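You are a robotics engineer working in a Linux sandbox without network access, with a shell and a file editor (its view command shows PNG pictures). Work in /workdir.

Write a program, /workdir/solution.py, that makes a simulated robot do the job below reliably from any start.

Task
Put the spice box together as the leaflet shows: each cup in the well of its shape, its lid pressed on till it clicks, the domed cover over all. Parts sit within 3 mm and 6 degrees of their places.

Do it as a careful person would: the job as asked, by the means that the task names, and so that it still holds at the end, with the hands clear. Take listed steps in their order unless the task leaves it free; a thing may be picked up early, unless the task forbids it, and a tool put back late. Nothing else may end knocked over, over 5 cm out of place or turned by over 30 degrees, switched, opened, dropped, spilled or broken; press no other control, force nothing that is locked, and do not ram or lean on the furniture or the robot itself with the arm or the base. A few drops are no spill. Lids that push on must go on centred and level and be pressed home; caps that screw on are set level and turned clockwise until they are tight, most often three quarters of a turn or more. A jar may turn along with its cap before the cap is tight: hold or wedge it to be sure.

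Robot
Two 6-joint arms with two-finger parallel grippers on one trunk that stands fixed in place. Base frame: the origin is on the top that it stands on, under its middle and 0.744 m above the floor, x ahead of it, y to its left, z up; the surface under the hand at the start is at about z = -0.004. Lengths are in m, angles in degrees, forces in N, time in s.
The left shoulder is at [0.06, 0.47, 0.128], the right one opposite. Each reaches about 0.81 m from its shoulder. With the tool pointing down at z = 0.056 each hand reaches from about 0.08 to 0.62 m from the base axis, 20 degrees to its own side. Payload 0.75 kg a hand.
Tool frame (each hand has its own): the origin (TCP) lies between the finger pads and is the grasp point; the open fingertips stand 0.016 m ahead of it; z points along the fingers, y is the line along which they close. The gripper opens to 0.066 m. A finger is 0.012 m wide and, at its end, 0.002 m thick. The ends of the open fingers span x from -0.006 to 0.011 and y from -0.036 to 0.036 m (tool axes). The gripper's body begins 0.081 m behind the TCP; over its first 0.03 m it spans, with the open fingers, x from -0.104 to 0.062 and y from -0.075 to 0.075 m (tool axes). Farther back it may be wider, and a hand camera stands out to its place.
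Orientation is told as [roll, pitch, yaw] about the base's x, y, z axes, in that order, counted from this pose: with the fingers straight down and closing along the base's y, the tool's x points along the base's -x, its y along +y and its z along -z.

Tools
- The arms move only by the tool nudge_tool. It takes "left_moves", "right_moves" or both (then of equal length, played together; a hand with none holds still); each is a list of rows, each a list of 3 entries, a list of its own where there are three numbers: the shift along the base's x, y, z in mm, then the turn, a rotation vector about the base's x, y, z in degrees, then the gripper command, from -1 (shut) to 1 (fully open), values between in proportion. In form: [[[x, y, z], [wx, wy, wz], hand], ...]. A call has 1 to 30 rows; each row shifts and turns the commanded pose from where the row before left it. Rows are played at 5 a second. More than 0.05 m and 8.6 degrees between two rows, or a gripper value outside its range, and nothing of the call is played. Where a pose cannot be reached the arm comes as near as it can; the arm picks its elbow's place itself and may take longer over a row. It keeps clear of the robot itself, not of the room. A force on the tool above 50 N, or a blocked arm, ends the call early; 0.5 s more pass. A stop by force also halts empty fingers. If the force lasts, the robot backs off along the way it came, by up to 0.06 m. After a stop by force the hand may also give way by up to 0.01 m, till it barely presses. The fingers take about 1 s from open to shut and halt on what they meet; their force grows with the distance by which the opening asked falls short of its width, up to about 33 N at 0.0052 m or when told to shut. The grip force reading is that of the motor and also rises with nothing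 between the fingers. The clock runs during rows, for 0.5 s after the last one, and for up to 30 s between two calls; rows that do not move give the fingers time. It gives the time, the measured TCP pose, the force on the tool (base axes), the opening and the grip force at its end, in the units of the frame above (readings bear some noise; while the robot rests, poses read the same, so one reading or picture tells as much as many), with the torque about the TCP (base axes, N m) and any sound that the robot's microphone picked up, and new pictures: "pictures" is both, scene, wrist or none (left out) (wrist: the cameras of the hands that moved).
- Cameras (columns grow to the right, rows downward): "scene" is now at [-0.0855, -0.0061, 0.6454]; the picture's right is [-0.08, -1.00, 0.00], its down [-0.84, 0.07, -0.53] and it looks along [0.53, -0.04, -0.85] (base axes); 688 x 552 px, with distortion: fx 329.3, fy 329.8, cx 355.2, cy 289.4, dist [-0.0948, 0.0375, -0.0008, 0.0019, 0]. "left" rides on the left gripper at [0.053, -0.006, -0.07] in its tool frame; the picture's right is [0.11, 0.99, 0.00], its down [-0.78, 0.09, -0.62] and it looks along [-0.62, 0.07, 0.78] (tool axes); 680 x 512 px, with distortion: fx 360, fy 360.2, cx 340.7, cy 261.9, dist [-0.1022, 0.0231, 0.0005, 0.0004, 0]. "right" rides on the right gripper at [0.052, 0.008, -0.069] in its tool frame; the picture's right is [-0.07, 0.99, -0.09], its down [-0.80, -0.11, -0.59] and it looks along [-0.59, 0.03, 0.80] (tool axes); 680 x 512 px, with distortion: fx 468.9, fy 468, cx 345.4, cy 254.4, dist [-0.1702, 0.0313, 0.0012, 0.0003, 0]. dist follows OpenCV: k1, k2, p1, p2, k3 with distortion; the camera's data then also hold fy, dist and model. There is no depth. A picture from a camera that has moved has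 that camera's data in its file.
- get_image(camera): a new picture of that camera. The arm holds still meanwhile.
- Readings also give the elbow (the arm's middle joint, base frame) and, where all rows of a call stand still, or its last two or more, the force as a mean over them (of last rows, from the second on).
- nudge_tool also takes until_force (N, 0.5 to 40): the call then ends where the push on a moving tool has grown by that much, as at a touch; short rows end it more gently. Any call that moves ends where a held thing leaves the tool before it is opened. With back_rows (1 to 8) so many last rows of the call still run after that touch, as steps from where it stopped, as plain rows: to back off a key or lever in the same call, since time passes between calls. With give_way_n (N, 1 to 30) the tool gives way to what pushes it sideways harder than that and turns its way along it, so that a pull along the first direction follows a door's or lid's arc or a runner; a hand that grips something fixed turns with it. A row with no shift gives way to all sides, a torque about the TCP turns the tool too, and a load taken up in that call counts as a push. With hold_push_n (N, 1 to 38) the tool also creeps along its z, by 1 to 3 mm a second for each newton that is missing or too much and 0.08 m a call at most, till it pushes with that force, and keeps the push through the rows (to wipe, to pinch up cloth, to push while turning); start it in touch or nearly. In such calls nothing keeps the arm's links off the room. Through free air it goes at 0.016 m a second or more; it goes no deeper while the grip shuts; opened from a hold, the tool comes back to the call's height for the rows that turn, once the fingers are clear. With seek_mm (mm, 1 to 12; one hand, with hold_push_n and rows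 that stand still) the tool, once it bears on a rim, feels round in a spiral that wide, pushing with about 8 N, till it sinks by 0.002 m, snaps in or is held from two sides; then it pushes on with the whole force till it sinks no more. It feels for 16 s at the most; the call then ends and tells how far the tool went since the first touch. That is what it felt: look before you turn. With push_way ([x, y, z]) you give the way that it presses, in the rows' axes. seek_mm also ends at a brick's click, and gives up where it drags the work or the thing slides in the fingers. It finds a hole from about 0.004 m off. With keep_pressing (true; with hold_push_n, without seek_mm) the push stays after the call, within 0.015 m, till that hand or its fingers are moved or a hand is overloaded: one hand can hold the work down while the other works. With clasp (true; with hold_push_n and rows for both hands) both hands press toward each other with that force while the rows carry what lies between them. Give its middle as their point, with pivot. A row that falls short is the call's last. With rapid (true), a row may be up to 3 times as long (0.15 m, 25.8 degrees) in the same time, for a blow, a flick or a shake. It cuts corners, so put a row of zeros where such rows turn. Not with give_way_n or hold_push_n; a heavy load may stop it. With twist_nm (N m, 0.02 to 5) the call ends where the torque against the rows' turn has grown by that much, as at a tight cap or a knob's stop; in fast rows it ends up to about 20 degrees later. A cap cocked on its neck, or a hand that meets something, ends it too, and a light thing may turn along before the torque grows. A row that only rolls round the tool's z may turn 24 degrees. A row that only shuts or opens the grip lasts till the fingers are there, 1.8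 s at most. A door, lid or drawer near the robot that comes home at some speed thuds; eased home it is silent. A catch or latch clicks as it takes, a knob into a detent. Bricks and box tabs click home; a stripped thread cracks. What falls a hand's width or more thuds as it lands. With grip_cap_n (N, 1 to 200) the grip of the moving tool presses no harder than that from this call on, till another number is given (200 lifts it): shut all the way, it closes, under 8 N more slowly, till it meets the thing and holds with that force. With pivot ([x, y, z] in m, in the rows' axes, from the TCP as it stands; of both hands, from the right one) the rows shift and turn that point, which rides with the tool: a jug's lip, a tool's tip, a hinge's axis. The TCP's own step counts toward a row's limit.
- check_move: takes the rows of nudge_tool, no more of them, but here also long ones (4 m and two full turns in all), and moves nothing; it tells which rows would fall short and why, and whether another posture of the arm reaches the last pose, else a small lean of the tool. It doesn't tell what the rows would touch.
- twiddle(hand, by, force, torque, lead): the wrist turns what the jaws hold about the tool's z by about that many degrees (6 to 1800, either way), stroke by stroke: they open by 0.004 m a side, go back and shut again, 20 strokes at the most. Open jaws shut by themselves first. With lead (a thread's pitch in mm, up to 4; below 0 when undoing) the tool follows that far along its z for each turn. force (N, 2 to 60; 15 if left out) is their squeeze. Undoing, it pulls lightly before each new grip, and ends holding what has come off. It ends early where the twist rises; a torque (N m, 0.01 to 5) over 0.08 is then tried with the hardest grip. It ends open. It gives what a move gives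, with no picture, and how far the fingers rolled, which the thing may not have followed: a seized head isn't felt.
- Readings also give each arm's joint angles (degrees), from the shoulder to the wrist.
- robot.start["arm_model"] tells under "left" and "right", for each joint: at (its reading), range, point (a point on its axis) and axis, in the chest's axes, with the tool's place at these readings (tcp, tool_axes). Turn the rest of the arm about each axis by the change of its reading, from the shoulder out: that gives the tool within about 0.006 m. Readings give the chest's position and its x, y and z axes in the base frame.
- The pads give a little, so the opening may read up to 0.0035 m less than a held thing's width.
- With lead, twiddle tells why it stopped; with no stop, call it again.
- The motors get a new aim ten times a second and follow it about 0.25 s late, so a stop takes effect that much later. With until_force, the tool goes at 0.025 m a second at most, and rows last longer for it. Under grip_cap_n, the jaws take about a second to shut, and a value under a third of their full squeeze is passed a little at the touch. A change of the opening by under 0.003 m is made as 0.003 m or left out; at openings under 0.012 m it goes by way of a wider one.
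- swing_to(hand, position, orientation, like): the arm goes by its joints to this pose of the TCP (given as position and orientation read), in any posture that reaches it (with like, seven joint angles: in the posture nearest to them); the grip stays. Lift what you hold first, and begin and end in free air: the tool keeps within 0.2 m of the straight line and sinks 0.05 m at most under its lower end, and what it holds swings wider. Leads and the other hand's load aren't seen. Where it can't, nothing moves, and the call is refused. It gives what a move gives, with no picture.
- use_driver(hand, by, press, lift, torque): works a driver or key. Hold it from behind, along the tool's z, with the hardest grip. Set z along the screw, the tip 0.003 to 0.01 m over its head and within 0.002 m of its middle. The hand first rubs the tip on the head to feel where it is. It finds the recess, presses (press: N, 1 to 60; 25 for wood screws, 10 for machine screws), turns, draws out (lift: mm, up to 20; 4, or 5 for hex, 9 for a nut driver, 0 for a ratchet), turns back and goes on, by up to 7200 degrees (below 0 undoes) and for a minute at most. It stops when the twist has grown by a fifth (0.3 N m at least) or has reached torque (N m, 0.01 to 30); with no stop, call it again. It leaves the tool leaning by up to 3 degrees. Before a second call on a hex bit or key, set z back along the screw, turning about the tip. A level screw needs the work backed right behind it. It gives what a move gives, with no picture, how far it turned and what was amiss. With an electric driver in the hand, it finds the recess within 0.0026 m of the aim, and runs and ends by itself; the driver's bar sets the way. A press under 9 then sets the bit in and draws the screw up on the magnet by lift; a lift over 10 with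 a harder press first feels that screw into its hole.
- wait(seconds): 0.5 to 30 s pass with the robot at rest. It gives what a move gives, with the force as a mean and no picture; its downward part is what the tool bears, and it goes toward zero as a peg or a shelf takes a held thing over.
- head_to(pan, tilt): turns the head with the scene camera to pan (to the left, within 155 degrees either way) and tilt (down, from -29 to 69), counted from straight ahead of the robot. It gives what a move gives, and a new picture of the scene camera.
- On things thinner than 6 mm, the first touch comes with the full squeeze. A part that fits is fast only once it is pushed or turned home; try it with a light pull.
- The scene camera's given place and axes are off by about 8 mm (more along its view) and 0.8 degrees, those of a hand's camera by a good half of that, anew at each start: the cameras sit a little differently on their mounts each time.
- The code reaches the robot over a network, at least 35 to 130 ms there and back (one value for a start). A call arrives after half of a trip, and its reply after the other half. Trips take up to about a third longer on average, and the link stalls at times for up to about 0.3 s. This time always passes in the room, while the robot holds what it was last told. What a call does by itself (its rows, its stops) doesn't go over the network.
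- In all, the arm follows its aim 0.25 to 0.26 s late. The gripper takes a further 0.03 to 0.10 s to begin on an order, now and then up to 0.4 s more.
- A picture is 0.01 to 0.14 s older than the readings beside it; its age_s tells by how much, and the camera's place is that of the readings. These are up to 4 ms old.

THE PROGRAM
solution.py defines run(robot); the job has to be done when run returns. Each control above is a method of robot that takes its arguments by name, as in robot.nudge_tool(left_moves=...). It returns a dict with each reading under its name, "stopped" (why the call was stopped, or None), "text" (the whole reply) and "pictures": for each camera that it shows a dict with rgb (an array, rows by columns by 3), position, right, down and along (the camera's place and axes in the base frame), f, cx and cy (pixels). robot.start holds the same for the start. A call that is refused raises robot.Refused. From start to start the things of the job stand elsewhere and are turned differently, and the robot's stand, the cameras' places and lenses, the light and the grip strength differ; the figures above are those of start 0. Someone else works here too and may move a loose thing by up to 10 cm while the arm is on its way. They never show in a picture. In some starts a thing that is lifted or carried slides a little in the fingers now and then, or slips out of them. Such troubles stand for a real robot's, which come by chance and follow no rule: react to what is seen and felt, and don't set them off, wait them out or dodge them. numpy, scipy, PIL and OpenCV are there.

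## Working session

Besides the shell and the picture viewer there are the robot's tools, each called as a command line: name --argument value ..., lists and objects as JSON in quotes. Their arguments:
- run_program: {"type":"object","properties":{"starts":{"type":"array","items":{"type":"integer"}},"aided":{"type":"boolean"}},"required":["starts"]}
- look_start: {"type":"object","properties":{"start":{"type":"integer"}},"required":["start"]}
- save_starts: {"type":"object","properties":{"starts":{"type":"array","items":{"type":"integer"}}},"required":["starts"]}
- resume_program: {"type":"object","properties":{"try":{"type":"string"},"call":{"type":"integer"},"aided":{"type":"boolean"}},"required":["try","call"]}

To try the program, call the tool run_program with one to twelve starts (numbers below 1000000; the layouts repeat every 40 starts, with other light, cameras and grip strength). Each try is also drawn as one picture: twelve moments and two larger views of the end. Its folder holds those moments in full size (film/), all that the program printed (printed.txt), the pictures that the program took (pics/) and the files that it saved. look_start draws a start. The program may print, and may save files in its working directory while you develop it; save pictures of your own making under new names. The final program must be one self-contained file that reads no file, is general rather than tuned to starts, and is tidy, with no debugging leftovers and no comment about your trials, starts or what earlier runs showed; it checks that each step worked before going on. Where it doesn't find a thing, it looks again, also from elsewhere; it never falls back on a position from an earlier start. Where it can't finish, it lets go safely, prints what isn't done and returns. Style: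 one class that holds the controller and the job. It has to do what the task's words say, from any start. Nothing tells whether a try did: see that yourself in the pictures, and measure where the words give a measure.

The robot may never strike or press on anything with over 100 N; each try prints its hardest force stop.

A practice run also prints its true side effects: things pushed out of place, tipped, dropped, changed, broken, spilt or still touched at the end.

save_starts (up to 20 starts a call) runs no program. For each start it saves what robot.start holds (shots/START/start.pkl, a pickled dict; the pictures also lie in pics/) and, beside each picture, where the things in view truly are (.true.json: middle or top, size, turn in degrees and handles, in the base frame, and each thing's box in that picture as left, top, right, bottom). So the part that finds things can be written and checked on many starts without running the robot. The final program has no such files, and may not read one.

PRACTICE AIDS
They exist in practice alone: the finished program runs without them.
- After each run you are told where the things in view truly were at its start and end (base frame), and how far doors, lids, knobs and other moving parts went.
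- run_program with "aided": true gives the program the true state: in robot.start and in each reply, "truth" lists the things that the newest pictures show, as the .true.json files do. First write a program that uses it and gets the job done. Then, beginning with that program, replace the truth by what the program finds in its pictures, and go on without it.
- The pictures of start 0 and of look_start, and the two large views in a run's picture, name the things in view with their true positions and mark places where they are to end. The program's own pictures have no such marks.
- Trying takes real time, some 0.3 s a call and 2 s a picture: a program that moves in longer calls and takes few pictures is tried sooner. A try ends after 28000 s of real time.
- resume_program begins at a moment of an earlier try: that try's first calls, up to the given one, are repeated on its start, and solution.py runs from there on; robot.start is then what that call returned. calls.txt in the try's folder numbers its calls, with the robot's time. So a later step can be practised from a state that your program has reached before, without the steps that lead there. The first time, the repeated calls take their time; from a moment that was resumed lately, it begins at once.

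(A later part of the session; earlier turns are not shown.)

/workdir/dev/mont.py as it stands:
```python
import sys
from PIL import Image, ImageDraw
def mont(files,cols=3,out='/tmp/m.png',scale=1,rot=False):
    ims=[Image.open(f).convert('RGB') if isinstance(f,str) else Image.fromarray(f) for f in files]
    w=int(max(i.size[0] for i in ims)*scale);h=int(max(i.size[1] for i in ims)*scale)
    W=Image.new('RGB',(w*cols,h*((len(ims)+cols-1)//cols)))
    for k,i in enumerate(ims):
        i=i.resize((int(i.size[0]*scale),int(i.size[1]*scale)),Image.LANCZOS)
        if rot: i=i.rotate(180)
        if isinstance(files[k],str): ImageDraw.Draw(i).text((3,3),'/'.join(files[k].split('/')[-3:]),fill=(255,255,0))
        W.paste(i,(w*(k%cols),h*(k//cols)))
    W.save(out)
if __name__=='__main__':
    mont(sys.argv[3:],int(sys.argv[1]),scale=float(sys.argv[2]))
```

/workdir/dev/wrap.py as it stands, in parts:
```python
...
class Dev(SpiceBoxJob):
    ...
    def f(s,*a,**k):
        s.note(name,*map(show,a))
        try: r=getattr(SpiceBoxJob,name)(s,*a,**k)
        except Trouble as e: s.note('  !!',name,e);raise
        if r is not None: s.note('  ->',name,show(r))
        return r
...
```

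```bash
cd /workdir && cat src/5_see.py src/6_find.py src/7_job.py
```

```text
    # ---- Seeing

    def picture(self, arm=None):
        """A new picture of an arm's camera, or of the scene camera."""
        name = arm.side if arm else "scene"
        data = self.robot.get_image(camera=name)["pictures"][name]
        view = SimpleNamespace(
            arm=arm, told=self.camera_pose(data), distortion=np.array(data["dist"], float),
            focal=np.array([data["f"], data["fy"]]), centre=np.array([data["cx"], data["cy"]]),
            image=cv2.GaussianBlur(data["rgb"].astype(np.float32), (0, 0), .7))
        if arm:
            view.joints, view.opening = self.joints(arm) - arm.offsets, self.opening(arm)
            view.told = inv(self.read_pose(arm)) @ view.told
        self.place_camera(view)
        return view

    def place_camera(self, view):
        arm = view.arm
        if arm:
            view.tool = forward(arm.shoulder, view.joints + arm.offsets)
            view.pose = view.tool @ view.told @ arm.mount_error
        else:
            view.pose = view.told @ self.head_error

    def screens(self, view, part, frame):
        """The solids that may hide a part which lies at frame: (pose, scale, solid) each."""
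        found = []
        if view.arm:
            for sign in (1, -1):
                finger = pose((0, sign * view.opening / 2, 0)) @ np.diag([1, sign, 1, 1])
                found.append((view.tool @ finger, 1., FINGER))
        for other in self.parts:
            if other is not part and other.pose is not None:
                rides = other.seated and (part is self.base or part.seated)
                place = frame @ inv(part.pose) @ other.pose if rides else other.pose
                if norm(place[:2, 3] - frame[:2, 3]) < 200:
                    found += [(place, self.scale, body) for body in other.solids]
        return found

    def model_edges(self, view, part, frame):
        """The edge points of a part that a view shows: points, tangents, 'darker inside'."""
        size = np.diag([self.scale] * 3 + [1])
        pieces = []
        for body in part.solids[:0 if part is self.base else 2]:
            spacing = 1. + np.ptp(body.points[:, 0]) / 40
            pieces.append((*silhouette(body.points, to_pixels(view, apply(frame @ size, body.points)),
                                       spacing), False))
        for loop, darker in part.loops:
            ahead = np.roll(loop, -1, 0)
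            pieces.append(((loop + ahead) / 2, unit(ahead - loop), darker))
        points, tangents = (np.vstack([piece[k] for piece in pieces]) for k in (0, 1))
        darker = np.concatenate([np.full(len(piece[0]), piece[2]) for piece in pieces])
        world, eye = apply(frame @ size, points), view.pose[:3, 3]
        pixels = to_pixels(view, world)
        shown = ((pixels > 4) & (pixels < np.array(view.image.shape[1::-1]) - 5)).all(1)
        for body in part.solids:
            shown &= ~hidden(points, apply(inv(frame @ size), eye), body.planes, -.3)
        for place, scale, body in self.screens(view, part, frame):
            back = inv(place)
            shown &= ~hidden(apply(back, world) / scale, apply(back, eye) / scale, body.planes, .8)
        return points[shown], tangents[shown], darker[shown]

    def project_edges(self, view, frame, points, tangents):
        """The pixels of edge points, and the normals there (outward for a loop seen from above)."""
        pixels = to_pixels(view, apply(frame, points * self.scale))
        along = unit(to_pixels(view, apply(frame, (points + .1 * tangents) * self.scale)) - pixels)
        return pixels, np.c_[-along[:, 1], along[:, 0]]

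    @staticmethod
    def nearest_edges(view, pixels, normals, darker, reach):
        """How far along each normal the likeliest edge lies, and whether there is one."""
        steps = np.arange(-2.5 * reach - 2.5, 2.5 * reach + 2.6, .5)
        line = pixels[:, None] + steps[:, None] * normals[:, None]
        aside = np.c_[normals[:, 1], -normals[:, 0]][:, None]
        colour = sum(sample(view.image, line + k * aside) for k in (-1.5, 0, 1.5)) / 3
        change = (colour[:, 4:] - colour[:, :-4]) / (colour.mean((1, 2), keepdims=True) + 100)
        strength = np.where(darker[:, None], 1.5 * change[..., 1], norm(change, axis=2))
        before, here, after = strength[:, :-2], strength[:, 1:-1], strength[:, 2:]
        steps = steps[3:-3]
        peak = (here > before) & (here >= after) & (here > .045)
        merit = peak * np.minimum(here, .3) * np.exp(-.5 * (steps / (reach + .5)) ** 2)
        best = np.arange(len(pixels)), merit.argmax(1)
        bend = np.minimum(before[best] - 2 * here[best] + after[best], -1e-6)
        fine = np.clip(.25 * (before[best] - after[best]) / bend, -.5, .5)
        bloom = np.clip(change[:, 1:-1].mean(2)[best] * 1.5, -.4, .4)  # bright spills into dark
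        return steps[best[1]] + fine + bloom, merit[best] > 0

    def fit(self, view, part, guess, spread, reach=5.):
        """Pull a part's model onto a picture's edges. spread: the guess's doubt in its own axes.

        The result's quality is the share of the model's visible edges that the picture has.
        """
        middle = pose((0, 0, HEIGHTS[part.kind] * .8))

        def moved(change):
            return guess @ middle @ pose(change[:3], change[3:]) @ inv(middle)

        change, prior = np.zeros(6), np.diag(1 / np.array(spread, float) ** 2)
        for width in np.r_[np.geomspace(reach, 1., 7), 1., 1.]:
            frame = moved(change)
            points, tangents, darker = self.model_edges(view, part, frame)
            if len(points) < 12:
                return SimpleNamespace(part=part, pose=guess, quality=0., count=0)
            pixels, normals = self.project_edges(view, frame, points, tangents)
            miss, found = self.nearest_edges(view, pixels, normals, darker, width)
            slopes = np.array([
                ((to_pixels(view, apply(moved(change + step), points * self.scale)) - pixels)
                 * normals).sum(1) for step in np.eye(6) * .01]) / .01
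            update = np.zeros(6)
            for _ in range(3):
                weighted = slopes * found / (width ** 2 + 2 * (miss - update @ slopes) ** 2)
                update = np.linalg.solve(weighted @ slopes.T + prior, weighted @ miss - prior @ change)
            change += update
        good = found & (abs(miss - update @ slopes) < 1.3)
        return SimpleNamespace(part=part, view=view, pose=moved(change), quality=good.mean(),
                               count=good.sum(), points=points[good], normals=normals[good],
                               pixels=(pixels + miss[:, None] * normals)[good])

    def search(self, view, part, guess, radius, swing=0.):
        """The best match of a part's edges among shifts and turns in the plane it stands on."""
        step = 2. if part.shape else 3.
        zoom = view.focal[0] / norm(guess[:3, 3] - view.pose[:3, 3])
        dx, dy = (cv2.Sobel(view.image, -1, *order, scale=.25)
                  / (view.image.mean(2, keepdims=True) + 100) for order in ((1, 0), (0, 1)))
        energy = (dx * dx + dy * dy).sum(2, keepdims=True) + .1 ** 2
        field = np.dstack([(dx * dx - dy * dy).sum(2), 2 * (dx * dy).sum(2)]) / energy
        field = cv2.GaussianBlur(field, (0, 0), max(.7, .6 * step * zoom))
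        line = np.arange(-(radius // step), radius // step + 1) * step
        shifts = np.array([(x, y, 0) for x in line for y in line if math.hypot(x, y) <= radius])
        turns = np.linspace(-swing, swing, 1 + 2 * int(swing / (6 if part.shape else 3)))
        best, best_score = guess, -1.
        for angle in turns if len(turns) > 1 else [0]:
            frame = guess @ pose(turn=(0, 0, angle))
            points, tangents, _ = self.model_edges(view, part, frame)
            if len(points) < 12:
                continue
            x, y = self.project_edges(view, frame, points, tangents)[1].T
            pixels = to_pixels(view, apply(frame, points * self.scale + shifts[:, None]))
            scores = (sample(field, pixels) * np.c_[x * x - y * y, 2 * x * y]).sum(2).mean(1)
            if scores.max() > best_score:
                best, best_score = frame @ pose(shifts[scores.argmax()]), scores.max()
        return best

    def adjust(self, groups):
        """Calibrate joints, cameras, the parts' size and the table's height on views of the base.

        Within each group of fits the base stood still. Returns each fit's error in pixels.
        """
        spread = np.r_[np.tile([1.5, 1., 1., 3., 3., 3., 6., 6., 6., .4, .4, .4, 2., 2., 2.], 2),
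                       8., 8., 12., .8, .8, .8, .04, 8.]

        def misses(values):
            known = values[:38] * spread
            for arm, own in zip(self.arms, known[:30].reshape(2, 15)):
                arm.offsets, arm.mount_error = own[:6], pose(own[6:9], own[9:12])
                arm.shoulder = SHOULDERS[arm.side] + own[12:]
            self.head_error = pose(known[30:33], known[33:36])
            self.scale, self.table = 1 + known[36], known[37] - 4
            found = []
            for group, (x, y, yaw) in zip(groups, values[38:].reshape(-1, 3)):
                self.base.pose = pose((x, y, self.table), (0, 0, yaw))
                for fit in group:
                    self.place_camera(fit.view)
                    pixels = to_pixels(fit.view, apply(self.base.pose, fit.points * self.scale))
                    found.append(((pixels - fit.pixels) * fit.normals).sum(1))
            return found

        first = [(*group[0].pose[:2, 3], yaw_of(group[0].pose)) for group in groups]
        solved = least_squares(lambda values: np.r_[np.concatenate(misses(values)) / 4, values[:38]],
                               np.r_[np.zeros(38), np.ravel(first)], max_nfev=12)
        return [np.sqrt(np.mean(miss ** 2)) for miss in misses(solved.x)]

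    # ---- Finding things

    @staticmethod
    def warmth(view):
        """Positive on brass and copper, negative on the blue table, near zero on grey."""
        return (view.image[..., 0] - view.image[..., 2]) / (view.image.sum(2) + 20)

    @staticmethod
    def patches(mask):
        """The pixels of each connected patch of a mask, largest first."""
        _, labels, stats, _ = cv2.connectedComponentsWithStats(mask.astype(np.uint8))
        order = 1 + np.argsort(-stats[1:, cv2.CC_STAT_AREA])
        return [np.argwhere(labels == k)[:, ::-1] for k in order if stats[k, cv2.CC_STAT_AREA] > 14]

    @staticmethod
    def hull_mask(view, pixels):
        mask = np.zeros(view.image.shape[:2], np.uint8)
        return cv2.fillConvexPoly(mask, cv2.convexHull(pixels.astype(np.int32)), 1) > 0

    def find_table(self):
        """Find the table's outline and the leaflet that leans back on it."""
        view = self.picture()
        warmth = self.warmth(view)
        middle = np.mgrid[80:350:10, -300:300:10, 0:1].reshape(3, -1).T
        blue = np.percentile(sample(warmth, to_pixels(view, middle)[None]), 40)
        whiteness = view.image.min(2)
        self.grey = np.median(warmth[(whiteness > np.percentile(whiteness, 97))])
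        cloth = cv2.morphologyEx((warmth < .6 * blue + .4 * self.grey).astype(np.uint8),
                                 cv2.MORPH_OPEN, np.ones((5, 5)))
        pixels = self.patches(cloth)[0]
        self.table_mask = self.hull_mask(view, pixels)
        rim = cv2.approxPolyDP(cv2.convexHull(pixels.astype(np.int32)), 5, True)[:, 0]
        self.table_edges = ConvexHull(to_plane(view, rim, self.table)[:, :2]).equations
        paper = self.table_mask & (abs(warmth - self.grey) < .04)
        paper &= whiteness > .78 * np.percentile(whiteness[paper], 99)
        pixels = self.patches(cv2.morphologyEx(paper.astype(np.uint8), cv2.MORPH_CLOSE,
                                               np.ones((5, 5))))[0]
        self.table_mask &= ~self.hull_mask(view, pixels)
        rim = cv2.approxPolyDP(cv2.convexHull(pixels.astype(np.int32)), 2, True)[:, 0]
        corners = to_plane(view, rim, self.table)
        sides = np.roll(corners, -1, 0) - corners
        front = np.argmax(sides[:, 1])
        yaw = math.degrees(math.atan2(-sides[front, 0], sides[front, 1]))
        face = pose(corners[front], (0, 0, yaw)) @ pose((-8, 0, 0), (0, 19, 0))
        on_face = to_plane(view, rim, face[:3, 0] @ face[:3, 3], face[:3, 0])
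        across = apply(inv(face), on_face)[:, 1]
        self.leaflet = SimpleNamespace(pose=face @ pose((0, (across.max() + across.min()) / 2, 0)),
                                       half=np.ptp(across) / 2 + 10)

    def scan(self, view):
        """Find the base and the cover in a scene picture, and list the other brassy patches."""
        brass = self.table_mask & (self.warmth(view) > self.grey + .07)
        spots = []
        for pixels in self.patches(brass):
            points = to_plane(view, pixels, self.table + 15)
            spot = points.mean(0)
            if (self.table_edges @ np.r_[spot[:2], 1]).max() < -12:
                spots.append((spot, np.ptp(points[:, :2], axis=0).min(), pixels))
        for part, swing in ((self.base, 180), (self.cover, 0)):
            if part.pose is None:
                fits = []
                for _, size, pixels in spots:
                    if size > 90 and self.unexplained(view, pixels).mean() > .3:
                        place = to_plane(view, pixels, self.table + .45 * HEIGHTS[part.kind]).mean(0)
                        guess = self.search(view, part, pose((*place[:2], self.table)), 36, swing)
                        fits.append(self.fit(view, part, guess, (9, 9, 4, .5, .5, 5), 2.))
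                best = max(fits, key=lambda fit: fit.quality, default=None)
                if best and best.quality > (.8 if swing else .5):
                    part.pose = pose((*best.pose[:2, 3], self.table), (0, 0, yaw_of(best.pose)))
        for _, _, pixels in spots:
            brass[pixels[:, 1], pixels[:, 0]] = self.unexplained(view, pixels)
        self.strays = [to_plane(view, pixels, self.table + 15).mean(0)
                       for pixels in self.patches(brass)]
        self.strays = [spot for spot in self.strays
                       if (self.table_edges @ np.r_[spot[:2], 1]).max() < -12]

    def unexplained(self, view, pixels):
        """Which pixels belong to no part whose place is known."""
        known = np.zeros(view.image.shape[:2], np.uint8)
        for part in self.parts:
            if part.pose is not None:
                points = np.vstack([body.points for body in part.solids]) * self.scale
                known |= self.hull_mask(view, to_pixels(view, apply(part.pose, points)))
        return cv2.dilate(known, np.ones((9, 9)))[pixels[:, 1], pixels[:, 0]] == 0

    def calibration_views(self, arm):
        """Fits of the base from postures that differ as much as the room allows."""
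        top = apply(self.base.pose, np.array([0, 0, HEIGHTS["base"]]))
        tools = [tool for _, tool in self.viewpoints(arm, top, (185, 250), (0, -18, 15, -36, 28))]
        if len(tools) < 6:
            raise Trouble(f"the {arm.side} hand has no view of the base")
        postures = np.array([inverse(arm.shoulder, tool) for tool in tools])
        chosen = [0]
        while len(chosen) < min(9, len(tools)):
            apart = norm((postures[:, None] - postures[chosen]) * (2, 2, 2, 2, 2, .6), axis=2)
            chosen.append(apart.min(1).argmax())
        fits = []
        for index in sorted(chosen, key=lambda index: postures[index, 5]):
            self.travel(arm, tools[index])
            view = self.picture(arm)
            guess = self.search(view, self.base, self.base.pose, 42, 6)
            fit = self.fit(view, self.base, guess, (20, 20, 15, 6, 6, 6), 10.)
            if fit.quality > .8 and fit.count > 90:
                fits.append(fit)
        return fits

    def inspect(self, spot):
        """Look closely at a patch and tell which cup or lid it is."""
        options = [(effort, arm, tool) for arm in self.arms if not arm.held
                   for effort, tool in self.viewpoints(arm, spot, (165, 220), (-10, 5, -25, 20))[:1]]
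        if not options:
            return
        _, arm, tool = min(options, key=lambda option: option[0])
        self.travel(arm, tool)
        view = self.picture(arm)
        fits = []
        for part in self.parts:
            if part.shape and part.pose is None:
                repeat = SHAPES[part.shape][3]
                guess = self.search(view, part, pose((*spot[:2], self.table)), 24,
                                    repeat / 2 if repeat > 15 else 0)
                fits.append(self.fit(view, part, guess, (4, 4, 1.5, .5, .5, 6), 3.))
        best = max(fits, key=lambda fit: fit.quality, default=None)
        if best and best.quality > .6:
            best.part.pose = best.pose

    def run(self):
        self.fold_arms()
        self.robot.head_to(pan=0, tilt=60)
        self.find_table()
        view = self.picture()
        self.scan(view)
        group = [self.fit(view, self.base, self.base.pose, (9, 9, 9, 1, 1, 5), 2.)]
        for arm in self.arms:
            group += self.calibration_views(arm)
        print(np.round(self.adjust([group]), 2))
        for arm in self.arms:
            self.park(arm)
        self.cover.pose = None
        self.scan(self.picture())
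        for spot in sorted(self.strays, key=lambda spot: spot[1]):
            self.inspect(spot)
        self.strays = []


def run(robot):
    SpiceBoxJob(robot).run()
```

```bash
cd /workdir && cat dev/mk.sh dev/wrap.py dev/off.py dev/trace.txt dev/g1.py; ls runs; ls runs/008*1 ; ls runs/008*1/pics | head -30; head -40 runs/008*1/calls.txt
```

```text
#!/bin/bash
# mk.sh [extra.py] : development build;  mk.sh final : plain build
cd /workdir; cat src/[0-8]_*.py > solution.py
[ "$1" = final ] && exit
echo "TRACE='$(cat dev/trace.txt)'" >> solution.py
cat dev/wrap.py >> solution.py
if [ -n "$1" ]; then cat dev/$1 >> solution.py; else echo "def extra(job): pass" >> solution.py; fi
python3 -m py_compile solution.py


# ======== development wrapper ========
import pickle, copy, sys, traceback, time
np.set_printoptions(suppress=True, linewidth=220, precision=1)
def tname(p): return {'base':'spice box base','cover':'domed cover','cup':f'{p.shape} spice cup','lid':f'{p.shape} copper lid'}[p.kind]
def short(T): return '%s%s'%(T[:3,3],turn_of(T))
class Proxy:
    def __init__(s,r):
        s.r=r;s.start=r.start;s.Refused=r.Refused;s.n=0;s.T={};s.t=0;s.f=open('notes.txt','w');s.take(r.start);s.calls=[]
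    def note(s,*a): print('%d %.0fs'%(s.n,s.t),*a,file=s.f,flush=True)
    def take(s,o):
        for t in o.get('truth',[]): s.T[t['name']]=dict(t,n=s.n)
        s.t=o.get('t',s.t)
    def __getattr__(s,name):
        def call(**k):
            s.n+=1;o=getattr(s.r,name)(**k);s.take(o)
            x=[l for l in o['text'].split('\n') if not l.startswith(('left_','right_','chest','head','t:','taken','stops so far'))]
            if x: s.note('  TEXT',x)
            s.calls.append((s.n,name,k,{a:b for a,b in o.items() if a not in('pictures','truth','text')}))
            return o
        return call
class Dev(SpiceBoxJob):
    def __init__(s,r): super().__init__(r);s.views=[];s.fits=[];s.note=r.note
    def state(s):
        return dict(parts={p.name:(None if p.pose is None else p.pose.copy(),p.seated) for p in s.parts},arms=[(a.offsets,a.mount_error,a.shoulder,a.held and a.held.name,a.in_hand,a.mount) for a in s.arms],glob=(s.head_error,s.scale,s.table),truth=dict(s.robot.T),extra=(s.leaflet,s.table_edges,list(s.strays)))
    def picture(s,arm=None):
        v=super().picture(arm);v.n=s.robot.n
        s.views.append(({k:(a.side if k=='arm' and a else a) for k,a in vars(v).items() if k!='image'},s.state(),sys._getframe(1).f_code.co_name));return v
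    def fit(s,view,part,guess,spread,reach=5.):
        f=super().fit(view,part,guess,spread,reach);who=sys._getframe(1).f_code.co_name
        s.fits.append((view.n,part.name,guess,spread,reach,f.pose,f.quality,f.count,who,s.state()['parts']));return f
    def settle(s,arm,goal,*a,**k):
        n=s.robot.n;r=super().settle(arm,goal,*a,**k);T=s.tool(arm)
        s.note('  settle',s.robot.n-n,apply(T,PINCH)-apply(goal,PINCH),turn_of(T@inv(goal)));return r
def traced(name):
    def show(a):
        if isinstance(a,SimpleNamespace): return getattr(a,'name',None) or getattr(a,'side',None) or ('q%.2f/%d %s'%(a.quality,a.count,short(a.pose)) if hasattr(a,'quality') else '.')
        if isinstance(a,np.ndarray): return short(a) if a.shape==(4,4) else str(a)
        if isinstance(a,(tuple,list)): return '('+' '.join(show(b) for b in a[:6])+')'
        return '%.1f'%a if isinstance(a,float) else str(a)[:30]
    def f(s,*a,**k):
        s.note(name,*map(show,a))
        try: r=getattr(SpiceBoxJob,name)(s,*a,**k)
        except Trouble as e: s.note('  !!',name,e);raise
        if r is not None: s.note('  ->',name,show(r))
        return r
    if hasattr(SpiceBoxJob,name): setattr(Dev,name,f)
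for _n in TRACE.split(): traced(_n)
def run(robot):
    r=Proxy(robot);job=Dev(r);t0=time.time()
    try: job.run();extra(job)
    except Exception: traceback.print_exc(file=sys.stdout)
    finally:
        pickle.dump((job.views,job.fits,r.calls,job.state()),open('log.pkl','wb'));r.note('real',round(time.time()-t0))
"""offline helpers"""
import glob,sys,pickle,time
src=''.join(open(f).read() for f in sorted(glob.glob('/workdir/src/[0-8]_*.py')))
open('/tmp/sol_off.py','w').write(src);exec(compile(src,'/tmp/sol_off.py','exec'))
from mont import mont
np.set_printoptions(suppress=True,linewidth=200,precision=2)
def load(run):
    L=pickle.load(open(f'/workdir/runs/{run}/log.pkl','rb'))
    for l in L:
        for p in l[2]['pictures'].values():
            if 'png' in p: p['rgb']=cv2.imdecode(p.pop('png'),1)
    return L
class Fake:
    def __init__(s,start): s.start=start
    def get_image(s,camera): return s.o
def views(job,L):
    T={}
    for i,l in enumerate(L):
        o=l[2]
        for t in o.get('truth',[]): T[t['name']]=pose([t['centre'][0]*1000,t['centre'][1]*1000,t['foot_top_z'][0]*1000],[0,0,t['yaw']])
        job.reading={**job.reading,**o}
        if l[0].startswith('start'): continue
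        for c in o['pictures']:
            job.robot.o=o
            yield i,l[0],job.picture({'left':job.arms[0],'right':job.arms[1],'scene':None}[c]),T
def overlay(job,view,fits,crop=None,zoom=3,rot=False):
    im=np.clip(view.image,0,255).astype(np.uint8)
    E=[]
    for part,frame in fits:
        P,Tn,D=job.model_edges(view,part,frame)
        if len(P)==0: continue
        u,n=job.project_edges(view,frame,P,Tn);m,f=job.nearest_edges(view,u,n,D,1.);E+=[(a,bool(b)) for a,b in zip(u,f&(abs(m)<1.3))]
    U=np.array([e[0] for e in E]) if E else np.array([[0,0],[680,512.]])
    c=(U.min(0)+U.max(0))/2;h=np.ptp(U,axis=0).max()/2*1.15+8;S=crop or 460;z=S/2/h
    im=cv2.warpAffine(im,np.array([[z,0,S/2-z*c[0]],[0,z,S/2-z*c[1]]]),(S,S),flags=cv2.INTER_CUBIC)
    for u,g in E: cv2.circle(im,tuple(np.round(((u-c)*z+S/2)*16).astype(int)),20,(0,255,0) if g else (255,0,255),-1,cv2.LINE_AA,4)
    return im[::-1,::-1].copy() if rot else im
def label(im,t): cv2.putText(im,t,(3,14),0,.45,(0,0,0),3);cv2.putText(im,t,(3,14),0,.45,(255,255,0),1);return im
def setcal(job,s):
    c=pickle.load(open('/workdir/dev/cal2.pkl','rb'))[s]
    for a,(o,m,sh) in zip(job.arms,c[0]): a.offsets,a.mount_error,a.shoulder=o,m,sh
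    job.head_error,job.scale,job.table,job.base.pose=c[1:]
def profile(job,items,rr,zz,shape=None,res=.25,zoom=6):
    """items: (view, pose). returns picture of blue share and edge energy over (r,z)"""
    R,Z=np.meshgrid(np.arange(*rr,res),np.arange(zz[1],zz[0],-res));blue=R*0.;en=R*0.;cnt=R*0+1e-6
    for v,T in items:
        im=v.image;w=(im[...,2]-im[...,0])/(im.sum(2)+20);bl=(w>.02).astype(np.float32)
        gx,gy=cv2.Sobel(im,-1,1,0,scale=.125),cv2.Sobel(im,-1,0,1,scale=.125)
        if shape: o=outline(shape,0);d=outline(shape,0,1.)-o
        else: d=ring(1,0);o=d*0
        for k in range(48):
            P=o[k]+R[...,None]*d[k]+Z[...,None]*[0,0,1];P2=o[k-1]+R[...,None]*d[k-1]+Z[...,None]*[0,0,1]
            u=to_pixels(v,apply(T,P*job.scale));t=unit(to_pixels(v,apply(T,P2*job.scale))-u)
            ok=((u>2)&(u<[678,510])).all(2)
            g=norm(sample(gx,u)*t[...,1:]-sample(gy,u)*t[...,:1],axis=2)
            blue+=ok*sample(bl,u);en+=ok*g/(g+25);cnt+=ok
    out=[]
    for a in (np.sqrt(blue/cnt),en/cnt):
        a=(a-a.min())/np.ptp(a);im=cv2.resize(cv2.applyColorMap((a*255).astype(np.uint8),cv2.COLORMAP_TURBO)[...,::-1],None,fx=zoom,fy=zoom,interpolation=cv2.INTER_NEAREST)
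        st=2 if res<.3 else 5
        for r in range(int(np.ceil(rr[0]/st))*st,int(rr[1]),st):
            x=int((r-rr[0])/res*zoom+zoom/2);im[::3,x]=255;cv2.putText(im,str(r),(x+1,10),0,.35,(255,255,255))
        for z in range(int(zz[0]//st)*st+st,int(zz[1]),st):
            y=int((zz[1]-z)/res*zoom+zoom/2);im[y,::3]=255;cv2.putText(im,str(z),(1,y-1),0,.35,(255,255,255))
        out.append(im)
    return out
def tname(p): return {'base':'spice box base','cover':'domed cover','cup':f'{p.shape} spice cup','lid':f'{p.shape} copper lid'}[p.kind]
class Run:
    def __init__(s,run):
        s.dir=glob.glob(f'/workdir/runs/{run}')[0];V,s.fits,s.calls,s.end=pickle.load(open(s.dir+'/log.pkl','rb'));s.V={v[0]['n']:v for v in V}
        s.job=SpiceBoxJob(Fake(pickle.load(open('/workdir/shots/0/start.pkl','rb'))));s.P={p.name:p for p in s.job.parts}
    def restore(s,st):
        j=s.job
        for n,(T,se) in st['parts'].items(): s.P[n].pose,s.P[n].seated=T,se
        for a,b in zip(j.arms,st['arms']): a.offsets,a.mount_error,a.shoulder,h,a.in_hand,a.mount=b;a.held=h and s.P[h]
        j.head_error,j.scale,j.table=st['glob'];j.leaflet,j.table_edges,j.strays=st['extra'][:3];s.truth=st['truth']
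    def view(s,n):
        d,st,who=s.V[n];s.restore(st);v=SimpleNamespace(**d);c=v.arm or 'scene';v.who=who
        v.arm=v.arm and s.job.arms[v.arm=='right']
        v.rgb=cv2.imread(glob.glob(f'{s.dir}/pics/{n:03d}_{c}.png')[0])[...,::-1]
        v.image=cv2.GaussianBlur(v.rgb.astype(np.float32),(0,0),.7);return v
    def each(s,name=None,who=None):
        for n,pn,guess,spread,reach,T,q,c,w,parts in s.fits:
            if (name is None or name in pn) and (who is None or w in who.split()):
                v=s.view(n)
                for k,(P,se) in parts.items(): s.P[k].pose,s.P[k].seated=P,se
                yield SimpleNamespace(view=v,part=s.P[pn],guess=guess,spread=spread,reach=reach,pose=T,quality=q,count=c,who=w,n=n)
inspect calibration_viewsfrom off import *
ims=[];PR=[]
R=Run('008_start1');job=R.job;I={}
for f in R.each(who='extra'): I.setdefault(f.part.name,[]).append(f)
for n,F in I.items():
    print(n,np.array([f.quality for f in F]))
    for f in (F[1:5:2] if n!='cover' else F[:8]): ims.append(label(overlay(job,f.view,[(f.part,f.pose)],380,rot=True),'%s %.2f'%(n,f.quality)))
mont(ims,5)
it=lambda n:[(f.view,f.pose) for f in I[n][:14]]
C=np.median([f.pose[:3,3] for f in I['cover']],0);C[2]=job.table-.7;cv=[(f.view,pose(C)) for f in I['cover']];print(np.array([f.pose[:3,3] for f in I['cover']])-C)
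mont(profile(job,it('square lid'),(-6,5),(-3,10),'square',zoom=9)+profile(job,it('square cup'),(-6,5),(27,40),'square',zoom=9)+profile(job,it('square lid')+it('oval lid'),(0,11),(8,23),zoom=8)[1:]+profile(job,cv,(0,90),(-4,104),res=1,zoom=5)+profile(job,cv,(0,20),(76,102),zoom=5)[1:],4,'/tmp/m2.png')
002_start0
003_start0
003_start1
003_start12
003_start6
004_start0
005_start0
005_start6
006_start0
006_start6
007_start1
007_start6
008_start1
008_start6
calls.txt
film
film.png
log.pkl
notes.txt
pics
printed.txt
solution.py
000_left.json
000_left.png
000_right.json
000_right.png
000_scene.json
000_scene.png
006_scene.json
006_scene.png
007_scene.json
007_scene.png
008_scene.json
008_scene.png
011_left.json
011_left.png
013_left.json
013_left.png
016_left.json
016_left.png
018_left.json
018_left.png
021_left.json
021_left.png
023_left.json
023_left.png
026_left.json
026_left.png
028_left.json
028_left.png
031_left.json
031_left.png
1 3.4 s nudge_tool
2 4.2 s swing_to
3 9.0 s nudge_tool
4 9.8 s swing_to
5 11.0 s head_to
6 11.1 s get_image
7 11.2 s get_image
8 17.7 s nudge_tool
9 17.8 s get_image
10 20.5 s nudge_tool
11 20.6 s get_image
12 25.1 s nudge_tool
13 25.2 s get_image
14 27.9 s nudge_tool
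15 28.0 s get_image
16 30.5 s nudge_tool
17 30.6 s get_image
18 33.7 s nudge_tool
19 33.8 s get_image
20 36.6 s nudge_tool
21 36.7 s get_image
22 40.4 s nudge_tool
23 40.5 s get_image
24 43.2 s nudge_tool
25 43.3 s get_image
26 50.2 s nudge_tool
27 52.0 s nudge_tool
28 53.0 s swing_to
29 59.6 s nudge_tool
30 61.4 s nudge_tool
31 61.4 s get_image
32 65.0 s nudge_tool
33 65.0 s get_image
34 68.5 s nudge_tool
35 68.6 s get_image
36 72.7 s nudge_tool
37 72.8 s get_image
38 75.5 s nudge_tool
39 75.6 s get_image
40 79.7 s nudge_tool
```

```bash
cd /workdir/dev && python3 - <<'E'
import re
s=open('off.py').read()
s=s.replace("s.V={v[0]['n']:v for v in V}","s.V={v[0]['n']:v for v in V}\n        F=sorted([f for f in glob.glob(s.dir+'/pics/*.png') if '/000_' not in f],key=lambda f:int(f.split('/')[-1].split('_')[0]));N=[c[0] for c in s.calls if c[1] in('get_image','head_to')];s.F=dict(zip(N,F[len(F)-len(N):]));assert len(F)>=len(N),(len(F),len(N))")
s=s.replace("glob.glob(f'{s.dir}/pics/{n:03d}_{c}.png')[0]","s.F[n]")
open('off.py','w').write(s)
s=open('wrap.py').read()
s=s.replace("'taken','stops so far'))]","'taken','stops so far')) and 'allow a turn' not in l]")
open('wrap.py','w').write(s)
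E
grep TEXT ../runs/008_start1/notes.txt | cut -c1-250 | head -5; python3 g1.py
```

```text
1 3s   TEXT ["right joints allow a turn about the tool's z of: [170.0, -170.0]"]
3 9s   TEXT ["left joints allow a turn about the tool's z of: [170.0, -170.0]"]
8 18s   TEXT ["left joints allow a turn about the tool's z of: [310.0, -30.0]"]
10 20s   TEXT ["left joints allow a turn about the tool's z of: [270.0, -70.0]"]
12 25s   TEXT ["left joints allow a turn about the tool's z of: [240.0, -100.0]"]
cover [0.73 0.8  0.75 0.77 0.82 0.79 0.8  0.79 0.61 0.79]
square lid [0.91 0.76 0.65 0.77 0.81]
oval lid [0.78 0.82 0.75 0.78 0.87]
square cup [0.89 0.93 0.81 0.93 0.9 ]
round cup [0.97 0.96 0.86 0.89 0.96]
oval cup [0.98 0.88 0.91 0.96 0.98]
round lid [0.71 0.8  0.58 0.59 0.79]
[[-0.28  0.28 -0.45]
 [-2.53  2.57  0.04]
 [ 0.51  3.13 -0.06]
 [-0.38  0.76 -0.57]
 [-0.05  0.56 -2.01]
 [ 1.42 -0.56 -0.73]
 [ 0.05 -0.28 -1.58]
 [ 3.16 -2.41 -0.39]
 [ 0.57 -3.4   0.58]
 [-2.5  -3.6   0.62]]
```

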